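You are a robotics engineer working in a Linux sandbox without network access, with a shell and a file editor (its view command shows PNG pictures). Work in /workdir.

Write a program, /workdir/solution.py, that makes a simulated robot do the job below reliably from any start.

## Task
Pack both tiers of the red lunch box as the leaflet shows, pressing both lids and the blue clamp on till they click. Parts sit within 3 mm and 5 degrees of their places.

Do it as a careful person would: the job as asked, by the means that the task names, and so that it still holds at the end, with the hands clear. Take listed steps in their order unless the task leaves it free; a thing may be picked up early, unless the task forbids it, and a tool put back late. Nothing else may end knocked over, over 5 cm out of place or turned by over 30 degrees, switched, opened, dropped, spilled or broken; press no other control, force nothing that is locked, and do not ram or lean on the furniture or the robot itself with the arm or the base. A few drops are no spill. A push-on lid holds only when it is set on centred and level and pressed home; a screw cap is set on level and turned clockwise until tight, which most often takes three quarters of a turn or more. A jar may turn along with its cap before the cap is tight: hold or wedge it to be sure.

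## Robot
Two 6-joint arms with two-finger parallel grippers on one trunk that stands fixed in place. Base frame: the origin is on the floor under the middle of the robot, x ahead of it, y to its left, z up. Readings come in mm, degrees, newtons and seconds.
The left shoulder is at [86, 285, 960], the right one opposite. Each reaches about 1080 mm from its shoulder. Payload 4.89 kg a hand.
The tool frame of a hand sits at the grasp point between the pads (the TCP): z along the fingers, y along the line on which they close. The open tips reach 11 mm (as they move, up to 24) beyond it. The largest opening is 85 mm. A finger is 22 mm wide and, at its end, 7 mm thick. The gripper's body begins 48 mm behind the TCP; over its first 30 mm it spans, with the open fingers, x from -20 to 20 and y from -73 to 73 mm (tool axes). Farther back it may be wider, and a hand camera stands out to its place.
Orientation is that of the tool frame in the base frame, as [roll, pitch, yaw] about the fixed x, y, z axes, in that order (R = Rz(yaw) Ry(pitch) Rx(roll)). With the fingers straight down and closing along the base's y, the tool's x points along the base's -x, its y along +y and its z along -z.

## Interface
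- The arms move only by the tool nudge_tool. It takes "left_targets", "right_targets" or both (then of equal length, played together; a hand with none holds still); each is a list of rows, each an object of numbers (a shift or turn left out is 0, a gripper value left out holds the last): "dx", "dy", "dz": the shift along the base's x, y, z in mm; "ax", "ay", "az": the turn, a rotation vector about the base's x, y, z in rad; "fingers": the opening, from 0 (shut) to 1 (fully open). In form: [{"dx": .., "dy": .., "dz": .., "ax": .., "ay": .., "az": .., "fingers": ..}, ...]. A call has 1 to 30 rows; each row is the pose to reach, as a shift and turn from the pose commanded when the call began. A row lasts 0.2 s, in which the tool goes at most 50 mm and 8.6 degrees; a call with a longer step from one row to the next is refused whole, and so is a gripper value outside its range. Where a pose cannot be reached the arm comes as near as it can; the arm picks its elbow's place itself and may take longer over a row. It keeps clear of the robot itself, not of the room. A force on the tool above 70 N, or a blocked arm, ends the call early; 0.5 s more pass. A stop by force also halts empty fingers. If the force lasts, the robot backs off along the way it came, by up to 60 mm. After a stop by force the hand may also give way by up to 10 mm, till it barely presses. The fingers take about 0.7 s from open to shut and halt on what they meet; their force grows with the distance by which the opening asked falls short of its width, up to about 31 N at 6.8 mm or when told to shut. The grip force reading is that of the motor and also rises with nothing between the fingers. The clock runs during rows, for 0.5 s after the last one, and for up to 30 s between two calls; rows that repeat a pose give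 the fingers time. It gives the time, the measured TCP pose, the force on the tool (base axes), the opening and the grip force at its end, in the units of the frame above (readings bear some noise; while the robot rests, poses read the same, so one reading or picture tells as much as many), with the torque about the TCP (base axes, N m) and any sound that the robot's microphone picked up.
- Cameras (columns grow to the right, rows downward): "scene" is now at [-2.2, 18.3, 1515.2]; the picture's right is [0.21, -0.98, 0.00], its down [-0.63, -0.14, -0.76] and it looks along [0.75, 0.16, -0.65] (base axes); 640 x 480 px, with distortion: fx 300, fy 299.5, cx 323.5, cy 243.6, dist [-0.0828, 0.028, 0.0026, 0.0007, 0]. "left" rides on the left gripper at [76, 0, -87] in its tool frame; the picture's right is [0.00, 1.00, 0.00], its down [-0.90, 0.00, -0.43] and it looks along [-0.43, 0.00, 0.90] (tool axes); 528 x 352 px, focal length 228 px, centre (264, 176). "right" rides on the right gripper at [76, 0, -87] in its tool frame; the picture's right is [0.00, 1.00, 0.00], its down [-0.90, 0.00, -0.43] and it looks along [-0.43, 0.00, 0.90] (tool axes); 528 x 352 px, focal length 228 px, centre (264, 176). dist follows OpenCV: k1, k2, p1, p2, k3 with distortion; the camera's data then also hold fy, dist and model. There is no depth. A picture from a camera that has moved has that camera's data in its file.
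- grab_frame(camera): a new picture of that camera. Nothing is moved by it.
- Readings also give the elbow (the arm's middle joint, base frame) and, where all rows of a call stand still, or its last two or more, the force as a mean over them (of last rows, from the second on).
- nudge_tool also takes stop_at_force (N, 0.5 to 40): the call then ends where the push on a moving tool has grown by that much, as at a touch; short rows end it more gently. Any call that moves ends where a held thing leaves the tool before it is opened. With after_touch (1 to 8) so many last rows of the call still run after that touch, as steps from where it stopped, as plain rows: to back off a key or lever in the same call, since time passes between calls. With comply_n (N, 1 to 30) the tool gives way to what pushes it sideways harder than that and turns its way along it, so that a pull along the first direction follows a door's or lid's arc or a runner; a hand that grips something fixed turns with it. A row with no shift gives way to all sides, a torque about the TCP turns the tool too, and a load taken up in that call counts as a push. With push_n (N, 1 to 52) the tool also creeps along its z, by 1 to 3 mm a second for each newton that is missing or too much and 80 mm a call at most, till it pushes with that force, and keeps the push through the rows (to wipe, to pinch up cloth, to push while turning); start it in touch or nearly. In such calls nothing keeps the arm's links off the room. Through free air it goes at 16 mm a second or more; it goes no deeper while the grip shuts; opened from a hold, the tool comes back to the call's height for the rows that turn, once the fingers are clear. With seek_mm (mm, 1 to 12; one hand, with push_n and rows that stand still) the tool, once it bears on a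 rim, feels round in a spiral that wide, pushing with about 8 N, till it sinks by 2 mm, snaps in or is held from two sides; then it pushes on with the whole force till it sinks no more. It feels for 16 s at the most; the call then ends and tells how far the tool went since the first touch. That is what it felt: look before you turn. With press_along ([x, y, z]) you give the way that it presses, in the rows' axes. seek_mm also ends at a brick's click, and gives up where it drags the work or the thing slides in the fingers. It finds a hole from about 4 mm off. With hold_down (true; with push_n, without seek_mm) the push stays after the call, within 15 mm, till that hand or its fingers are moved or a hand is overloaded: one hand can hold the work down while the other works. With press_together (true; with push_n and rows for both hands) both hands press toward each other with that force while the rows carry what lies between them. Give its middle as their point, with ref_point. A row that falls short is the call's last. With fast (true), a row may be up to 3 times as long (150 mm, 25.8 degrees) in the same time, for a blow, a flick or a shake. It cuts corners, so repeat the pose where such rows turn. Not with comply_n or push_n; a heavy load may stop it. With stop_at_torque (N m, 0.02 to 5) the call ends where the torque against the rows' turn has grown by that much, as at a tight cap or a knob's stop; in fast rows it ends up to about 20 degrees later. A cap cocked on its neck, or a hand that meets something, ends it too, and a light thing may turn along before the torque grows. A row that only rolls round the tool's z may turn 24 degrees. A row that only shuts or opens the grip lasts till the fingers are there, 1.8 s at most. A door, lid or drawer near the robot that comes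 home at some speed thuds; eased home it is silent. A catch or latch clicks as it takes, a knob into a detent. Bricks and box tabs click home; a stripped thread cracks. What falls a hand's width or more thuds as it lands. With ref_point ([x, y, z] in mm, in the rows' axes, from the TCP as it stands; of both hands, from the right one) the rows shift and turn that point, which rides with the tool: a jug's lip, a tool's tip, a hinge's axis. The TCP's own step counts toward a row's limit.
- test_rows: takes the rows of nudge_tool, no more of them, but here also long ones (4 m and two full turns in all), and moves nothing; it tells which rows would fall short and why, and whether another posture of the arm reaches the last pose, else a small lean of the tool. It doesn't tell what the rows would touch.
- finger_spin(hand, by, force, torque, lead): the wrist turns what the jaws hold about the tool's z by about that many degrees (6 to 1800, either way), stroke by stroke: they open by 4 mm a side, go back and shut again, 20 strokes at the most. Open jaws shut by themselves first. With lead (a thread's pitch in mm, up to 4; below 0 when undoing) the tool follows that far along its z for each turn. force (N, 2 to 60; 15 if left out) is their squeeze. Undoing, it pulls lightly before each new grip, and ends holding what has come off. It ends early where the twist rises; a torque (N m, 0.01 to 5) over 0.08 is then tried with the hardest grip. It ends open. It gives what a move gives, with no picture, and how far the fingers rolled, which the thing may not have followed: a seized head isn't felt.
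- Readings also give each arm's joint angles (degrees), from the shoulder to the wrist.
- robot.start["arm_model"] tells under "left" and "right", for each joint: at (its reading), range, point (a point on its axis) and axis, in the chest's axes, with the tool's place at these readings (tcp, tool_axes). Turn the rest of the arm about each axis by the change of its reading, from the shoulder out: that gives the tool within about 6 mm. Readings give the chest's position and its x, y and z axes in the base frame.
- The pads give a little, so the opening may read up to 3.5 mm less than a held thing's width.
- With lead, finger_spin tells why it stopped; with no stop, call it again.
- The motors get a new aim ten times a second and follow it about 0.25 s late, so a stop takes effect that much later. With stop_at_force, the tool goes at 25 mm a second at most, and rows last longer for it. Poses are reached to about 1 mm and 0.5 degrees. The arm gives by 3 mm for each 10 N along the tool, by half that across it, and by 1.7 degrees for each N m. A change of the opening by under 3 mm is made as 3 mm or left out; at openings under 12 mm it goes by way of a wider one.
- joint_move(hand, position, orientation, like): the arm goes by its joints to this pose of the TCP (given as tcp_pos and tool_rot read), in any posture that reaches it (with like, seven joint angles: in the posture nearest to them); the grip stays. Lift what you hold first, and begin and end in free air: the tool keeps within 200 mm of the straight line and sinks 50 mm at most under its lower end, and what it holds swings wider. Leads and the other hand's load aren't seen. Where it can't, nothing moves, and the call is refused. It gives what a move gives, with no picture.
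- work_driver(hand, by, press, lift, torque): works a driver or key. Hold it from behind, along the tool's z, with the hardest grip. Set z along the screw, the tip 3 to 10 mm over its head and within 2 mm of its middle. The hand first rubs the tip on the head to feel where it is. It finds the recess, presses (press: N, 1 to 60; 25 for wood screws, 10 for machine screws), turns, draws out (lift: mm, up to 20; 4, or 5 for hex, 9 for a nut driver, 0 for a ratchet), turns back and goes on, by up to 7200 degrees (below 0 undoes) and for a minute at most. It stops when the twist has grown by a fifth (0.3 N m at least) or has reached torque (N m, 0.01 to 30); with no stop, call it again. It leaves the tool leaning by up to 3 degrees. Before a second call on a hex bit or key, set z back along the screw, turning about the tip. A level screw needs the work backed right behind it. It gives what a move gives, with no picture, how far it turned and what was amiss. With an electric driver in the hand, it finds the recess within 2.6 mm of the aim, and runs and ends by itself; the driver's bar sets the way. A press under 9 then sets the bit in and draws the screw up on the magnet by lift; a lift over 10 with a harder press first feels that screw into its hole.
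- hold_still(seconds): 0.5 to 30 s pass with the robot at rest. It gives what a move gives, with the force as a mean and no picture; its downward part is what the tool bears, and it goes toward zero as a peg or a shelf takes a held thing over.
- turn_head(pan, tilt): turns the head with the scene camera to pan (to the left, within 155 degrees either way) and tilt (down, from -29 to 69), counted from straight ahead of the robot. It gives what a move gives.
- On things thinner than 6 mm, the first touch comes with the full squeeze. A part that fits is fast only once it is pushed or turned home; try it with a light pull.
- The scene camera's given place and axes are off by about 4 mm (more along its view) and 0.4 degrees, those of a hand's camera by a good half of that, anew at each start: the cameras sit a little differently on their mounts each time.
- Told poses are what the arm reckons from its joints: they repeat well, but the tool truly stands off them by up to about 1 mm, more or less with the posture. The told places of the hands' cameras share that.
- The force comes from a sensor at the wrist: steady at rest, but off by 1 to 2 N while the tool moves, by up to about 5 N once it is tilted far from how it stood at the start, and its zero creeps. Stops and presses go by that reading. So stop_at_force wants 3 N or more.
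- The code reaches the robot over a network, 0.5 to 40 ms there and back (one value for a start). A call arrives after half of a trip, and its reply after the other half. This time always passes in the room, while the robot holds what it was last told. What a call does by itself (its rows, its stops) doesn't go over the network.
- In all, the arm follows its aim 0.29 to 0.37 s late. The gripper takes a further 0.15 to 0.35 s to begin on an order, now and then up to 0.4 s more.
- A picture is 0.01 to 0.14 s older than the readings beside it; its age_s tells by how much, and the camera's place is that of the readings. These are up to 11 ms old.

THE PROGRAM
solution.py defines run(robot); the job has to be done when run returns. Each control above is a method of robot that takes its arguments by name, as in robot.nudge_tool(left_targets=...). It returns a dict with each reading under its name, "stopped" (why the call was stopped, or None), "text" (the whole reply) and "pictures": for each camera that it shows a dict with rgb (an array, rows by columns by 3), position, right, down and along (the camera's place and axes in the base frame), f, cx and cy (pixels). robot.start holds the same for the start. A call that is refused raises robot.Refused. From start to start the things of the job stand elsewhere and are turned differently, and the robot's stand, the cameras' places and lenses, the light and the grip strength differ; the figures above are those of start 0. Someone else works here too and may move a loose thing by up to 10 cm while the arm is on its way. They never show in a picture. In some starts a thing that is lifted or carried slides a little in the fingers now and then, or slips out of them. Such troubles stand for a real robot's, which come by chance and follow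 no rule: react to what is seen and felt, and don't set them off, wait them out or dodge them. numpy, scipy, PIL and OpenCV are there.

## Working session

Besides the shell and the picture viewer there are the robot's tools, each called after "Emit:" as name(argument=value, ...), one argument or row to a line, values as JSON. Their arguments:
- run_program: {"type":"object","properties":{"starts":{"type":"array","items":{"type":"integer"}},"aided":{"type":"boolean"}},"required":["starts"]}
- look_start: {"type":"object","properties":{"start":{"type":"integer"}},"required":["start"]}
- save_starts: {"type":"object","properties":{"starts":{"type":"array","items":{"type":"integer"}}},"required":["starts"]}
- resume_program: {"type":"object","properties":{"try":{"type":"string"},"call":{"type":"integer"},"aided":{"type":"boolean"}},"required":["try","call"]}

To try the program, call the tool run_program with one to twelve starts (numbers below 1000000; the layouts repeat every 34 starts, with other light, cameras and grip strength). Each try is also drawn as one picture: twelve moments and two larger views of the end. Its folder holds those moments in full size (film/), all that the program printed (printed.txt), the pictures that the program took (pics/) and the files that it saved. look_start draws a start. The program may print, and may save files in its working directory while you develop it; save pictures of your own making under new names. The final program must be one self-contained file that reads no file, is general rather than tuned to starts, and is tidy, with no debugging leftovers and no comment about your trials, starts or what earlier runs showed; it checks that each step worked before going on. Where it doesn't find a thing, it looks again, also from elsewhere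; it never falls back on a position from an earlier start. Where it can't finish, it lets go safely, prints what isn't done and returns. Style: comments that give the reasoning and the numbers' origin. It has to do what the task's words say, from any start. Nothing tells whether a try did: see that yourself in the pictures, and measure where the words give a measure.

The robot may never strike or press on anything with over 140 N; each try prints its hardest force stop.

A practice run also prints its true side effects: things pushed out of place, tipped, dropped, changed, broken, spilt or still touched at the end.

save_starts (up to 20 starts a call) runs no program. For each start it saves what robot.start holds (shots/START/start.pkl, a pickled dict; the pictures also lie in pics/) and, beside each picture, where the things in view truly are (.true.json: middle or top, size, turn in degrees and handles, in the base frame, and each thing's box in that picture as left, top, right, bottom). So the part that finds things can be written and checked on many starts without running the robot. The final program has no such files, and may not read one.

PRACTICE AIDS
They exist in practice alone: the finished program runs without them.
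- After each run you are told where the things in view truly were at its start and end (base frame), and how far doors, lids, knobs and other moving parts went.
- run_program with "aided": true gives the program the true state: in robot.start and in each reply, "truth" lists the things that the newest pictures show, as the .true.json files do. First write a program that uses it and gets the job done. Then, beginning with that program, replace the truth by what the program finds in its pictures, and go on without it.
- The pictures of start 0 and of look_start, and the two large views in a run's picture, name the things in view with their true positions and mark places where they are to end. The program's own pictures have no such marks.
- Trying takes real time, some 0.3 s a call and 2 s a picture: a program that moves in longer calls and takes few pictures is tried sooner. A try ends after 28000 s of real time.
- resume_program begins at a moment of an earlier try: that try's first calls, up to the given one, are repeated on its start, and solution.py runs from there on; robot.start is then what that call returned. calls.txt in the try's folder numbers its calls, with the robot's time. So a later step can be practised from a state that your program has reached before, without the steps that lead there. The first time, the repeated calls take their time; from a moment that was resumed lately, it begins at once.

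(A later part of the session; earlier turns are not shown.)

View /workdir/tmp/a.png

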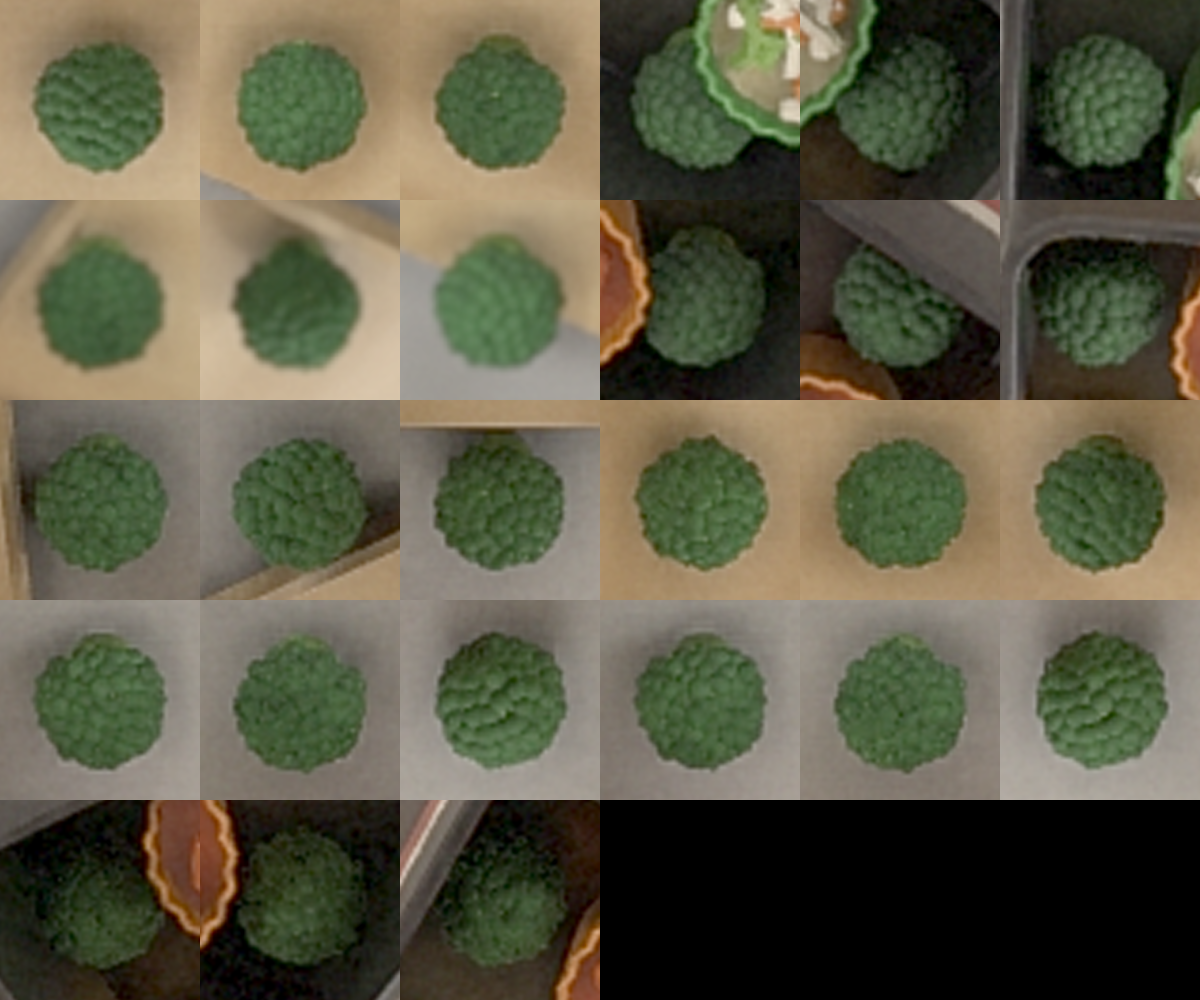

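```bash
cd /workdir/src; wc -l *.py; cat a_geometry.py b_shapes.py
```

```text
   157 a_geometry.py
   166 b_shapes.py
   345 c_vision.py
   413 d_table.py
   323 e_arm.py
   231 f_plan.py
   436 g_job.py
  2071 total
"""Pack the two-tier lunch box as its leaflet shows.

The hand cameras survey the table and a 3-D model of every part is fitted to the
edges in their pictures.  Each part is then looked at closely, gripped, measured
again in the hand, set into its place and measured there.  A part that lies on its
side, or that no single arm can take to its place, is first set down upright on a
free spot.  Lengths are in mm, angles in degrees, forces in N; a pose is a 4 x 4
matrix in the base frame.
"""
import collections
import copy
import functools
import itertools

import cv2
import numpy as np
from numpy.linalg import inv as inverse
from scipy import ndimage
from scipy.spatial import ConvexHull, cKDTree
from scipy.spatial.transform import Rotation

X, Y, Z = np.eye(3)
TABLE = 730.0       # the table's height; each arm's readings are tied to it by a touch


class Trouble(Exception):
    """Something that keeps the job from being finished."""


class Mishap(Exception):
    """Something that spoils one move; a fresh look and another try may mend it."""


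# ------------------------------------------------------------------ geometry

def pose(place=(0, 0, 0), axes=np.eye(3)):
    matrix = np.eye(4)
    matrix[:3, :3], matrix[:3, 3] = axes, place
    return matrix


def turn(vector):
    """Rotation matrix of a rotation vector in degrees."""
    return cv2.Rodrigues(np.radians(np.asarray(vector, float)))[0]


def turn_vector(axes):
    return Rotation.from_matrix(axes).as_rotvec(degrees=True)


def moved(matrix, points):
    return points @ matrix[:3, :3].T + matrix[:3, 3]


def shifted(matrix, shift):
    return pose(matrix[:3, 3] + shift, matrix[:3, :3])


def unit(vector):
    return vector / np.maximum(np.linalg.norm(vector, axis=-1, keepdims=True), 1e-9)


def length(vector):
    return float(np.linalg.norm(vector))


def angle(a, b):
    return float(np.degrees(np.arccos(np.clip(a @ b, -1, 1))))


def heading(vector):
    return float(np.degrees(np.arctan2(vector[1], vector[0])))


def turn_onto(a, b):
    """The shortest rotation that takes direction a to direction b."""
    axis = np.cross(a, b)
    if length(axis) < 1e-6:
        axis = np.cross(a, X if abs(a[0]) < 0.9 else Y)
    return turn(unit(axis) * angle(a, b))


def block(xs, ys, zs):
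    return np.array(list(itertools.product(xs, ys, zs)), float)


def rounded(long, wide, radius, z, steps=4, x=0):
    """The corners of a level rectangle with rounded corners, anticlockwise."""
    points = []
    for k, (sx, sy) in enumerate(((1, 1), (-1, 1), (-1, -1), (1, -1))):
        for a in np.radians(np.linspace(90 * k, 90 * k + 90, steps)):
            points.append((x + sx * (long / 2 - radius) + radius * np.cos(a),
                           sy * (wide / 2 - radius) + radius * np.sin(a), z))
    return np.array(points)


def slab(long, wide, radius, low, high, x=0):
    return np.vstack([rounded(long, wide, radius, z, x=x) for z in (low, high)])


def lathed(profile, steps=20):
    """Points of a body of revolution about z; the profile lists (radius, z)."""
    around = np.linspace(0, 2 * np.pi, steps, endpoint=False)
    return np.array([(r * np.cos(a), r * np.sin(a), z) for r, z in profile for a in around])


def wall(thick, low, high):
    """The 172 x 104 wall of a box part, as convex pieces."""
    rings = [rounded(172 - 2 * t, 104 - 2 * t, 12 - t, z, 3) for t in (0, thick) for z in (low, high)]
    return [np.array([ring[k] for ring in rings for k in (i - 1, i)]) for i in range(12)]


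def edge_rows(a, b, normal, other, inner, spacing):
    """Samples of the edge a-b: place, direction, the two faces' normals, and
    whether it also shows when both faces are in view."""
    count = max(1, round(length(b - a) / spacing))
    places = a + np.outer((np.arange(count) + 0.5) / count, b - a)
    return np.hstack([places, np.tile(np.r_[unit(b - a), normal, other, inner], (count, 1))])


def hull_edges(points, spacing):
    hull = ConvexHull(points)
    rows = []
    for i, (face, neighbours) in enumerate(zip(hull.simplices, hull.neighbors)):
        for k, j in enumerate(neighbours):
            normal, other = hull.equations[[i, j], :3]
            bend = angle(normal, other)
            if j > i and bend > 1:
                rows.append(edge_rows(*points[np.delete(face, k)], normal, other, bend > 70, spacing))
    return np.vstack(rows)


def loop_edges(loop, spacing, facing=None):
    """Samples of a line drawn on a surface that faces one way, or else outward."""
    rows = []
    for a, b in zip(loop, np.roll(loop, 1, 0)):
        normal = unit((a + b) / 2 - loop.mean(0)) if facing is None else facing
        rows.append(edge_rows(a, b, normal, normal, True, spacing))
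    return np.vstack(rows)


def skin(points, spacing):
    """Points all over the hull of these points, each with its normal."""
    hull = ConvexHull(points)
    rows = []
    for face, plane in zip(hull.simplices, hull.equations):
        corners = points[face]
        n = int(np.linalg.norm(corners - np.roll(corners, 1, 0), axis=1).max() / spacing) + 1
        i, j = np.triu_indices(n + 1)
        places = np.c_[i, j - i, n - j] @ corners / n
        rows.append(np.hstack([places, np.tile(plane[:3], (len(places), 1))]))
    rows = np.vstack(rows)
    return rows[np.unique(np.floor(rows[:, :3] / spacing + 0.37), axis=0, return_index=True)[1]]


def hull_planes(points):
    return np.unique(ConvexHull(points).equations.round(3), axis=0)


# -------------------------------------------------------------------- shapes

class Shape:
    """A rigid part: convex solids, and the edges that a camera can see of them.

    The solids are given standing on z = 0 with their length along x; the part's own
    frame sits in their middle.  `outline` replaces the solids where their edges
    would not be the visible ones, and `lines` adds loops as (points, facing).
    """

    def __init__(self, name, colour, solids, outline=None, lines=(), form='flat'):
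        self.name, self.colour, self.form = name, colour, form
        corners = np.vstack(solids)
        self.half = np.ptp(corners, axis=0) / 2
        middle = Z * self.half[2]
        self.radius = np.linalg.norm(corners - middle, axis=1).max()
        self.corners = (corners - middle)[ConvexHull(corners).vertices]
        self.outline = [points - middle for points in outline or solids]
        self.planes = [hull_planes(points - middle) for points in solids]
        spacing = float(np.clip(self.radius / 20, 1.5, 6))
        self.edges = np.vstack([hull_edges(points, spacing) for points in self.outline]
                               + [loop_edges(loop - middle, spacing, facing) for loop, facing in lines])
        self.skin = np.vstack([skin(points - middle, 2 if self.radius < 150 else 5) for points in solids])
        self.sparse = self.skin[np.random.default_rng(0).permutation(len(self.skin))[:150]]


def lying(points, height):
    """Lays a body that was built along z down along x, its axis at this height."""
    return points[:, ::-1] + Z * height


def cushion(size, radius):
    """A block with all edges rounded."""
    fan = unit(np.array([v for v in itertools.product((0, 1), repeat=3) if any(v)], float))
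    octant = np.array(size) / 2 - radius + radius * fan
    return np.vstack([octant * signs for signs in block(*[(-1, 1)] * 3)]) + Z * size[2] / 2


def ball(radius, height):
    return lathed([(radius * np.cos(a), height / 2 * (1 + np.sin(a)))
                   for a in np.radians(np.linspace(-82, 82, 11))])


def roll_section(x, inset=0.0):
    """A section through a rice roll: a superellipse, 32.4 wide and 30.8 high with the grains."""
    around = np.linspace(0, 2 * np.pi, 24, endpoint=False)
    y, z = (np.sign(value) * np.abs(value) ** 0.76 for value in (np.cos(around), np.sin(around)))
    return np.c_[np.full(24, x), (16.2 - inset) * y, 15.4 + (15.4 - inset) * z]


def cup(name, colour):
    return Shape(name, colour, [lathed([(18.8, 0), (23, 27)], 24)],        # with its flutes
                 outline=[lathed([(18.3, 0), (22.4, 27)], 24)], form='round')


# Sizes as measured with the hand cameras and by touch.
BOX = Shape('lunch box', 'red',
            wall(3, 0, 46) + [slab(166, 98, 9, 0, 4)]
            + [block((x - 2, x + 2), (52 * s, 55.5 * s), (10, 40)) for x in (-17, 17) for s in (-1, 1)],
            outline=[np.vstack([slab(172, 104, 12, 1.7, 46), rounded(169, 101, 10.5, 0)])],
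            lines=[(rounded(166, 98, 9, 46), Z)])
DIVIDER = Shape('divider', 'green',
                [block((-46.2, 46.2), (-1.45, 1.45), (0, 34.2))]
                + [block((46.2 * s, 48.3 * s), (-6.9, 6.9), (0, 34.2)) for s in (-1, 1)])
INNER_LID = Shape('white lid', 'white',
                  wall(6.5, 7, 21) + [slab(165, 97, 8.5, 0, 2.5), block((-30, 30), (-3, 3), (2.5, 15))],
                  outline=[slab(172, 104, 12, 7, 21)], lines=[(rounded(159, 91, 5.5, 21), Z)])
TIER = Shape('upper tier', 'black', wall(3, 7, 46) + [slab(158, 90, 5, 0, 8.7)],
             outline=[slab(172, 104, 12, 7, 45.5)], lines=[(rounded(166, 98, 9, 45.5), Z)])
LID = Shape('red lid', 'red',
            [slab(172, 104, 12, 7, 9.7), slab(165, 97, 8.5, 0, 7)]
            + [slab(52, 26, 8, 9.7, 21.5, x) for x in (-42.5, 42.5)],
            outline=[slab(172, 104, 12, 7, 9.7)])
CLAMP = Shape('clamp', 'blue',
              [block((-55.5, 55.5), (-14, 14), (92.5, 95)), block((-25, 25), (-4, 4), (95, 115))]
              + [block((53 * s, 55.5 * s), (-14, 14), (0, 92.5)) for s in (-1, 1)])
ROLL = Shape('rice roll', 'rice',
             [np.vstack([roll_section(s * x, inset) for s in (-1, 1) for x, inset in ((21, 0), (26, 3.9))])],
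             lines=[(roll_section(x), None) for x in (-8.7, 8.7)], form='long')
TOAST = Shape('toast finger', 'toast', [block((-26, 26), (-11.4, 11.4), (0, 19.4))], form='long')
OMELETTE = Shape('omelette slice', 'yellow', [cushion((40.3, 20.3, 24.2), 5)], form='long')
SAUSAGE = Shape('sausage', 'sausage',
                [lying(lathed([(r, s * x) for r, x in ((8.8, 14.2), (7.6, 18), (4.8, 20.9), (1.5, 22))
                               for s in (-1, 1)], 16), 8.8)], form='long')
SALAD, STEW = cup('salad cup', 'salad'), cup('stew cup', 'orange')
TOMATO = Shape('tomato', 'tomato', [ball(11.9, 22)], form='round')
BROCCOLI = Shape('broccoli', 'green', [ball(11.9, 24.4)], form='round')
BOARD = Shape('board', 'wood', [slab(320, 310, 15, 0, 12)], outline=[slab(320, 310, 15, 11.8, 12)])
# An A3 sheet that leans back by 30 degrees, toward +y.
LEAFLET = Shape('leaflet', 'white',
                [block((-210, 210), (0, 1), (-148.5, 148.5)) @ turn(X * 30) + Z * 129])

# Ranges of hue, saturation and brightness, in a picture that is balanced on the
# grey table and scaled so that the table's brightness is 1.
COLOURS = {
    'table': ((-60, 300), (0, 0.13), (0.5, 1.35)),
    'white': ((-60, 300), (0, 0.2), (1.17, 9)),
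    'black': ((-60, 300), (0, 0.45), (0, 0.42)),
    'red': ((-12, 10), (0.45, 1), (0.2, 9)),
    'tomato': ((-8, 10), (0.5, 1), (0.5, 9)),
    'sausage': ((7.5, 19), (0.35, 0.78), (0.45, 9)),
    'orange': ((10, 31), (0.55, 1), (0.3, 9)),
    'wood': ((27, 44), (0.2, 0.62), (0.4, 9)),
    'yellow': ((38, 52), (0.56, 1), (0.5, 9)),
    'green': ((70, 160), (0.22, 1), (0.12, 9)),
    'blue': ((205, 245), (0.28, 1), (0.12, 9)),
}
# Colours that may be taken for one another.
LOOK_ALIKES = ({'red', 'tomato', 'sausage', 'orange'}, {'orange', 'toast', 'yellow', 'salad'},
               {'green', 'salad'}, {'white', 'black', 'rice'}, {'rice', 'salad'})


class Thing:
    """One thing on the table: a shape and where it is believed to be."""

    def __init__(self, shape, place):
        self.shape, self.pose = shape, place
        self.score = 0.0     # how well the pictures bear the pose out, 0 to 1
        self.packed = shape is BOX      # whether it goes along with the box
        self.level = TABLE              # the height of its bottom, if it is packed

    @property
    def middle(self):
        return self.pose[:3, 3]

    @property
    def tilt(self):
        return angle(self.pose[:3, 2], Z)

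    def corners(self):
        return moved(self.pose, self.shape.corners)

    def cloud(self):
        return moved(self.pose, self.shape.skin[:, :3])

    def covers(self, points, margin=0):
        """Which points lie over its rectangular footprint."""
        local = moved(inverse(self.pose), points)
        return (np.abs(local[..., :2]) < self.shape.half[:2] + margin).all(-1)


# ------------------------------------------------------------------- gripper

def tip_reach(opening):
    """How far the tips reach beyond the TCP: they swing on links of 57.5 mm."""
    return np.sqrt(57.5 ** 2 - (opening / 2 - 5.7) ** 2) - 33


def hand_blocks(opening):
    """The hand as blocks (x0, x1, y0, y1, z0, z1) in the tool frame, mirrored in y.
    The outline was measured from the other hand's camera."""
    gap, tip = opening / 2, tip_reach(opening)
    return np.array([
        (-11, 11, gap, gap + 7, tip - 38, tip),                   # pad
        (-7.5, 7.5, gap + 7, gap + 13.5, tip - 38, tip - 6.5),    # its backing
        (-15, 15, gap, gap + 15.5, tip - 47, tip - 38),           # knuckle
        (-14, 14, gap, gap + 24, tip - 47, tip - 42),
        (-18, 18, gap, gap + 35, tip - 62, tip - 45),             # outer link
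        (-20, 20, 0, max(gap + 42, 66), -105, tip - 60),
        (-20, 20, 0, 40, -105, -48),                              # palm
        (-39, 39, 0, 42, -200, -98),                              # body
        (-58, -30, 0, 18, -130, -83),                             # housing
        (30, 94, 0, 16, -130, -78),                               # camera on its stalk
        (-62, 62, 0, 62, -305, -180)])                            # wrist
```

```bash
cd /workdir/src; cat g_job.py
```

```text
# ------------------------------------------------------------------- the job

class Place:
    """Where the leaflet wants one part: on which base, where along and across the box
    and turned how, and how high its bottom then is over the table."""

    def __init__(self, shape, base, x, y, yaw, level):
        self.shape, self.base, self.level = shape, base, TABLE + level
        self.local = pose((x, y, 0), turn(Z * yaw))
        self.thing, self.done, self.tries = None, False, 0

    def pose(self, base):
        place = base.pose @ self.local
        return pose(np.r_[place[:2, 3], self.level + self.shape.half[2]], place[:3, :3])


def leaflet():
    """The leaflet's steps in their order.  x runs along the box toward the end with the
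    ribs; the places were measured on the leaflet's drawings, with the box as the scale."""
    return [Place(shape, base, x, y, yaw, level) for shape, base, level, yaw, spots in (
        (DIVIDER, BOX, 4, 90, [(26, 0)]),
        (ROLL, BOX, 4, 90, [(-65, 0), (-29.8, 0), (5.4, 0)]),
        (TOAST, BOX, 4, 90, [(41.7, 0), (68.6, 0)]),
        (INNER_LID, BOX, 41, 0, [(0, 0)]),
        (TIER, INNER_LID, 55, 0, [(0, 0)]),
        (SALAD, TIER, 63.7, 0, [(-58.2, 0)]),
        (STEW, TIER, 63.7, 0, [(58.2, 0)]),
        (OMELETTE, TIER, 63.7, 0, [(0, 35.4), (0, 12.4)]),
        (SAUSAGE, TIER, 63.7, 0, [(0, -11.8), (0, -35.2)]),
        (BROCCOLI, TIER, 63.7, 0, [(-55.2, 36), (55.2, 36)]),
        (TOMATO, TIER, 63.7, 0, [(-55.2, -36), (55.2, -36)]),
        (LID, TIER, 96, 0, [(0, 0)]),
        (CLAMP, LID, 15, 90, [(0, 0)])) for x, y in spots]


CLICKING = (INNER_LID, LID, CLAMP)
# The left camera's places (x, y), headings and slants that show its half of the table
# from three sides; the right one's are mirrored.
SURVEY = ((780, 440, 90, 25), (780, 230, 90, 25), (740, 30, 80, 25), (700, 120, 10, 30), (540, 110, 0, 30),
          (560, 450, 0, 30), (720, 430, 0, 30), (780, 560, -90, 25), (780, 300, -90, 25), (720, 80, -70, 30))


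class Job:
    def __init__(self, robot):
        self.table = Table()
        self.arms = [Arm(robot, side, self.table) for side in ('left', 'right')]
        self.active = self.arms[0]
        self.places = leaflet()
        self.surveys = 0
        self.strayed = None         # a part of the box that has to be found again

    def use(self, arm):
        """Only one arm at a time is over the table."""
        for other in self.arms:
            if other is not arm:
                other.park()
        self.active = arm
        return arm

    def base_of(self, place):
        return self.table.of(place.base)[0]

    # ---- looking

    def survey(self):
        """Pictures of the whole table, each time from somewhat different places."""
        shift = np.array(((0, 0, 0), (30, 60, -25), (-20, -60, -25))[self.surveys % 3])
        self.surveys += 1
        views = []
        for arm in self.arms:
            self.use(arm).set_fingers(OPEN)
            for x, y, course, slant in SURVEY:
                eye = (np.array([x, y, 1050]) + shift) * (1, arm.sign, 1)
                arm.travel(arm.within_reach([arm.viewpoint(eye, arm.sign * course, slant)])[0])
                views.append(arm.look())
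        return views

    def take_stock(self):
        for arm in self.arms:
            arm.park()
        views = self.survey()
        for arm in self.arms:
            greys = np.vstack([view.greys()[1] for view in views if view.camera is arm.camera])
            arm.camera.balance = np.median(greys / greys.mean(1, keepdims=True), 0).astype(np.float32)
        if self.table.take_stock(views):
            views += self.survey()
            self.table.find_stock(views)
        if not self.table.of(BOX):
            raise Trouble('the lunch box is not to be seen')
        self.table.face_box(views)
        for arm in self.arms[::-1]:
            self.touch_table(arm)
            for view in views:
                if view.camera is arm.camera:
                    view.tool = shifted(view.tool, Z * arm.bias)
                    view.update()
        self.table.calibrate(views)

    def touch_table(self, arm):
        """Ties the arm's heights to the table, by a touch on a free spot near the box."""
        room = self.table.room(self.table.without(self.table.board))
        merit = np.minimum(room, 60) - np.linalg.norm(MAP[..., :2] - self.table.of(BOX)[0].middle[:2], axis=2) / 20
        merit += np.minimum(spare_reach(arm, MAP + Z * (TABLE + 60)) - 20, 0)
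        spot = MAP[np.unravel_index(np.argmax(merit), merit.shape)]
        level, space = float(self.table.ground(spot)), arm.space()
        tools = [pose(spot + Z * (level + tip_reach(16)), turn(Z * yaw) @ turn(Y * 180)) for yaw in range(-90, 91, 30)]
        tool = max(tools, key=lambda tool: space.shaft(arm, tool, 16, ROOMY) - arm.strain(tool))
        self.use(arm).set_fingers(16)
        arm.travel(shifted(tool, Z * 20))
        if not arm.go(shifted(tool, Z * -10), 2, stop_at_force=4):
            raise Trouble('the table is lower than it looks')
        arm.go(shifted(arm.aim, Z * -2.5), pressing=True)
        bias = level + tip_reach(arm.opening) - arm.tool[2, 3]
        arm.rise(25)
        if abs(bias) < 3:       # the arm's reckoning is better than that, so something lay in the way
            arm.bias = bias
            arm.tool = arm.aim = shifted(arm.tool, Z * bias)

    def looker(self, thing):
        """The arm that reaches the thing best, with a preference for the one at work."""
        return self.use(max(self.arms, key=lambda arm: min(spare_reach(arm, thing.middle), 60) + 25 * (arm is self.active)))

    def inspect(self, thing):
        """Measures a thing from close by.  If it isn't where it was, looks ever farther afield."""
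        for attempt in range(4):
            arm = self.looker(thing)
            views = arm.look_at(thing, 3 if thing.shape in (ROLL, TOAST, BROCCOLI) else 2)
            self.table.notice(views, thing)
            if self.table.locate(thing, views, 15) and support(thing, views[-1:], self.table.without(thing)) > 0.2:
                return views
            print(f'The {thing.shape.name} is not where it was; looking for it.')
            if not (attempt < 2 and self.table.locate(thing, arm.look_at(thing, 3, 130), 160)):
                views = self.survey()
                self.table.notice(views, thing)
                self.table.locate(thing, views, 1e4)
        raise Trouble(f'the {thing.shape.name} is not to be found')

    # ---- handling

    def take(self, thing, move):
        arm, grip = self.use(move.arm), move.grip
        space = self.table.space(thing, thing.pose)
        tool = move.start @ grip.tool
        arm.set_fingers(space.widest(arm, tool, grip.width))
        arm.travel(arm.within_reach([tool @ pose(Z * -35)])[0])

        # A last look: someone may have moved it, and this arm's own camera knows best.
        views, before, others = [arm.look()], thing.pose, self.table.without(thing)
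        fit([thing], views, [leeway((2, 2, 0.5), (0.5, 0.5, 2))], others, (5, 3, 2, 1.5))
        if support(thing, views, others) < 0.2:
            thing.pose = before
            raise Mishap(f'the {thing.shape.name} has gone from under the hand')
        tool = thing.pose @ inverse(before) @ tool
        arm.go(tool @ pose(Z * -25))
        if arm.go(tool, 4, stop_at_force=6):
            arm.go(tool @ pose(Z * -35))
            raise Mishap(f'the fingers met something beside the {thing.shape.name}')
        if not arm.close_on(grip):
            self.let_go(arm, space.widest(arm, tool, grip.width), 35)
            raise Mishap(f'the fingers missed the {thing.shape.name}')
        arm.load, arm.hold, arm.grip = thing, inverse(grip.tool), grip
        thing.packed = False
        arm.rise(float(space.lift(thing.corners()[:, 2].min())))

    def let_go(self, arm, opening, lift):
        arm.load = None
        arm.set_fingers(opening)
        arm.rise(lift)

    def measure_load(self, arm):
        """Finds how the part really sits in the hand, and returns a view of the rest."""
        thing, view = arm.load, arm.look()
        around, others = view.ignoring(thing), self.table.without(thing)
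        if thing.shape.form == 'flat':
            # The pads square it up, but it may slide and swivel between them.
            prior, judge, least = leeway((3, 0.7, 1), (0.3, 6, 1), arm.tool[:3, :3]), weakest_support, 0.35
        else:
            # One view does not tell the distance of squeezed food, so it is only let sag.
            prior, judge, least = leeway((0.02, 0.02, 1), 0.1 if thing.shape is TOMATO else 2), support, 0.2
        results, before = [], thing.pose
        for sag in (0, 5, 10):
            thing.pose = shifted(before, Z * -sag)
            fit([thing], [view], [prior], others, (10, 6, 4, 3, 2, 1.5))
            results.append((judge(thing, [view], others) - sag / 70, thing.pose))
        thing.score, thing.pose = max(results, key=lambda result: result[0])
        if thing.score < least:
            thing.pose = before
            raise Mishap(f'the {thing.shape.name} does not sit in the hand as it should')
        arm.hold = inverse(arm.tool) @ thing.pose
        return around

    @staticmethod
    def tool_for(arm, goal):
        """The tool pose that puts the load at the goal; round food may face any way."""
        if arm.load.shape.form == 'round':
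            planned = goal @ arm.grip.tool
            held = planned @ arm.hold
            goal = pose(goal[:3, 3], turn_onto(held[:3, 2], goal[:3, 2]) @ held[:3, :3])
        return goal @ inverse(arm.hold)

    def put(self, arm, goal, place=None):
        """Sets the load down at the goal, which is its place or a free spot."""
        thing = arm.load
        lift = Z * self.table.space(thing, goal).lift(moved(goal, thing.shape.corners)[:, 2].min())
        views = []
        if place and thing.shape in (INNER_LID, TIER, LID):
            # It will hide its base, so that is measured from both sides first.  The hand keeps
            # its attitude, which makes the camera's errors the same for both.
            for side in (-1, 1):
                arm.travel(arm.clear_above(shifted(self.tool_for(arm, goal), lift + 15 * Z + side * 110 * goal[:3, 1])))
                views.append(arm.look().ignoring(thing))
        arm.travel(shifted(self.tool_for(arm, goal), lift))
        views.append(self.measure_load(arm))
        if place:
            base = self.base_of(place)
            relative = inverse(base.pose) @ goal
            if not self.table.follow(base, views, thing):
                self.strayed = base
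                raise Mishap(f'the {base.shape.name} is not where it was')
            goal = base.pose @ relative
        else:
            self.table.notice(views, thing)
        tool, space = self.tool_for(arm, goal), self.table.space(thing, goal)
        if place and space.shaft(arm, tool, round(arm.opening)) < -1.5:
            raise Mishap(f'the {thing.shape.name} has shifted too far in the hand')
        arm.go(arm.within_reach([shifted(tool, lift)])[0])
        if place and thing.shape.form == 'flat':
            self.seat(arm, goal)
        else:
            arm.go(shifted(tool, Z * -0.3), 3, stop_at_force=4)
            if arm.tool[2, 3] - tool[2, 3] > 4:
                arm.rise(lift[2])
                raise Mishap(f'the {thing.shape.name} met something on its way down')
        self.let_go(arm, space.widest(arm, arm.tool, arm.grip.width), lift[2])
        if place:
            thing.packed, thing.level = True, place.level
            if thing.shape in CLICKING:
                thing.pose = place.pose(self.base_of(place))

    def seat(self, arm, goal):
        """Lowers a rigid part into its place, where it has about half a millimetre of play."""
        thing, fitting, offset = arm.load, Fitting(arm.load.shape), np.zeros(3)
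        arm.clicked = False
        for _ in range(14):
            tool = goal @ pose((*offset[:2], 0), turn(Z * offset[2])) @ inverse(arm.hold)
            arm.go(pose(np.r_[tool[:2, 3], arm.tool[2, 3]], tool[:3, :3]))
            free = arm.sense()
            arm.go(shifted(tool, Z * -1), 1.5, stop_at_force=4)
            above, tried = arm.tool[2, 3] - tool[2, 3], inverse(goal) @ thing.pose
            if above < 0.6 * fitting.heights.min():
                if self.press_home(arm, tool):
                    return
                lever = np.zeros(2)
            else:
                lever = self.feel(arm, free)
            offset = fitting.next_offset(np.r_[tried[:2, 3], heading(tried[:3, 0])], above, lever)
            arm.go(shifted(arm.tool, Z * (max(fitting.heights.min() - above, 0) + 3)))
        arm.rise(30)
        raise Mishap(f'the {thing.shape.name} does not go in')

    @staticmethod
    def press_home(arm, tool):
        """Presses the part down, till it clicks if it has a catch; returns whether it did."""
        catch = arm.load.shape in CLICKING
        while not arm.clicked and arm.force[2] < (38 if catch else 5) and arm.aim[2, 3] > tool[2, 3] - 18:
            arm.go(shifted(arm.aim, Z * -2), pressing=True)
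        arm.go(shifted(arm.aim, Z * (arm.tool[2, 3] - arm.aim[2, 3])))
        return arm.clicked or not catch

    @staticmethod
    def feel(arm, free):
        """Presses lightly on whatever is in the way.  The torque tells where the part bears."""
        arm.go(shifted(arm.aim, Z * -2.5), pressing=True)
        force, torque, _ = (now - before for now, before in zip(arm.sense(), free))
        drop = arm.tool[2, 3] - arm.load.corners()[:, 2].min()
        lever = np.cross(Z, torque + drop * np.cross(Z, force)) / max(force[2], 1)
        return moved(inverse(arm.load.pose), arm.tool[:3, 3] + lever)[:2]

    # ---- deciding

    def takers(self, place):
        """The arms that reach the place."""
        point = place.pose(self.base_of(place))[:3, 3] + Z * 70
        return [arm for arm in self.arms if spare_reach(arm, point) > 0] or self.arms

    def direct(self, thing, start, place, ignored=()):
        goal = place.pose(self.base_of(place))
        return best_move(self.arms, Thing(thing.shape, start), [(twin, 0) for twin in twins(thing.shape, goal)],
                         self.table.space(thing, start, ignored), self.table.space(thing, goal, ignored))

    def aside(self, thing, takers, keep_clear=(), ignored=()):
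        goals = resting_goals(self.table, thing, free_spots(self.table, thing, self.arms, takers, keep_clear))
        return best_move(self.arms, thing, goals, self.table.space(thing, thing.pose, ignored),
                         Space(self.table, self.table.without(thing))) if goals else None

    def plan(self, thing, place, ignored=()):
        """The next move toward a place, and whether it gets there.  A detour by a free spot
        is worth it where it saves much leaning or squeezing."""
        direct = self.direct(thing, thing.pose, place, ignored)
        if direct and direct.cost < 11:
            return direct, True
        detour = self.aside(thing, self.takers(place), ignored=ignored)
        if detour and angle(detour.goal[:3, 2], Z) < 5:
            then = self.direct(thing, detour.goal, place, ignored)
            if not then or (direct and direct.cost < detour.cost + then.cost + 3):
                return direct, True
        return (direct, True) if direct and (not detour or direct.cost < detour.cost) else (detour, False)

    def carry(self, thing, move, place=None):
        if not move:
            raise Mishap(f'there is no way to move the {thing.shape.name}')
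        self.take(thing, move)
        self.put(move.arm, move.goal, place)

    def make_room(self, thing, place):
        """Moves away a loose neighbour that keeps the hand from the thing or its place."""
        goal = Thing(thing.shape, place.pose(self.base_of(place)))
        loose = sorted((other for other in self.table.without(thing)[2:] if not other.packed), key=lambda other: min(
            cKDTree(other.cloud()).query([thing.middle + 30 * Z, goal.middle + 60 * Z])[0]))
        for count in range(1, min(len(loose), 4) + 1):
            if self.plan(thing, place, loose[:count])[0]:
                blocker = loose[count - 1]
                self.inspect(blocker)
                self.carry(blocker, self.aside(blocker, self.arms, [Thing(LID, thing.pose), Thing(BOARD, goal.pose)]))
                return
        raise Mishap(f'the {thing.shape.name} cannot be gripped')

    def draw_box_near(self):
        """Makes the next move toward having the box within reach; returns whether it is."""
        box = self.table.of(BOX)[0]
        goal, in_way = nearer_box(self.table, self.arms, [place for place in self.places if not place.done])
        if np.allclose(goal, box.pose):
            return True
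        thing = min(in_way, key=lambda thing: thing.tilt, default=box)
        self.inspect(thing)
        if in_way:
            self.carry(thing, self.aside(thing, self.arms, [Thing(BOX, goal @ pose(shift)) for shift in block((-12, 12), (-12, 12), [0])]))
        else:
            self.carry(box, best_move(self.arms, box, [(goal, 0)], self.table.space(box, box.pose), self.table.space(box, goal)))
            box.packed = True
            self.inspect(box)
        return False

    def recover(self):
        """Empties the hand after a mishap.  What it may still hold is set down on a free spot."""
        arm = self.active
        thing = arm.load
        if not thing:
            return
        if not arm.feels_load():
            self.let_go(arm, arm.opening, 20)
            thing.pose = self.table.settled(thing)
            return
        goals = resting_goals(self.table, thing, free_spots(self.table, thing, [arm], [arm]))
        goal = End(arm, arm.space(), thing.shape, goals, [arm.grip]).best(0, 1e3)[1]
        tool = self.tool_for(arm, pose(goals[0][0][:3, 3], thing.pose[:3, :3]) if goal is None else goal)
        arm.travel(shifted(tool, Z * 40))
        arm.go(tool, 3, stop_at_force=4)
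        self.let_go(arm, arm.grip.width + 16, 35)

    def attempt(self, step, *arguments):
        """Runs one step of the job and returns its result; None after a mishap."""
        try:
            self.recover()
            if self.strayed:
                self.inspect(self.strayed)
                self.strayed = None
            return step(*arguments)
        except Mishap as mishap:
            print(f'Trying again: {mishap}.')

    def misplaced(self, place, allowed):
        thing, goal = place.thing, place.pose(self.base_of(place))
        offset = thing.middle - goal[:3, 3]
        turned = {TOMATO: 0, SAUSAGE: mismatch(SAUSAGE, thing.pose, goal), BROCCOLI: thing.tilt / 8}.get(
            thing.shape, max(mismatch(thing.shape, thing.pose, goal), thing.tilt))
        return length(offset[:2]) > allowed or abs(offset[2]) > 2.5 or turned > 1.7 * allowed

    def choose(self, place):
        """Of the loose parts of its kind, the one that lies best."""
        for _ in range(3):
            loose = [thing for thing in self.table.of(place.shape) if all(thing is not other.thing for other in self.places)]
            if loose:
                return min(loose, key=lambda thing: thing.tilt + length(thing.middle - self.base_of(place).middle) / 20)
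            self.table.find_stock(self.survey())
        raise Trouble(f'no {place.shape.name} is to be found')

    def work_on(self, place):
        """Looks at the place's part, and makes the next move if it isn't in place."""
        thing = place.thing = place.thing or self.choose(place)
        views = self.inspect(thing)
        if thing.packed and not self.misplaced(place, min(1.7 + 0.3 * place.tries, 2.7)):
            place.done = True
            self.recheck(place, views)
            return
        move, arrives = self.plan(thing, place)
        if not move:
            self.make_room(thing, place)
            return
        self.carry(thing, move, place if arrives else None)
        place.done = arrives and thing.shape in CLICKING

    def recheck(self, place, views):
        """The fingers may have nudged what was packed before."""
        for other in self.places:
            if other.done and other.base is place.base and other is not place:
                others = self.table.without(other.thing)
                if in_view(other.thing, views, others):
                    fit([other.thing], views, [leeway((3, 3, 0.3), (1, 1, 4))], others, (5, 3, 2, 1.5))
                    other.done = not self.misplaced(other, 2.7)

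    def pack(self):
        self.take_stock()
        for _ in range(8):
            if self.attempt(self.draw_box_near):
                break
        while open_places := [place for place in self.places if not place.done]:
            place = open_places[0]
            if place.tries > 12:
                raise Trouble(f'the {place.shape.name} does not get into its place')
            self.attempt(self.work_on, place)
            place.tries += 1


def run(robot):
    job = Job(robot)
    try:
        job.pack()
        print('The lunch box is packed and closed.')
    except (Trouble, Mishap) as trouble:
        print(f'Stopping: {trouble}. Not done:', ', '.join(place.shape.name for place in job.places if not place.done))
    job.strayed = None
    for arm in (job.active, *job.arms):
        job.attempt(arm.park)
```

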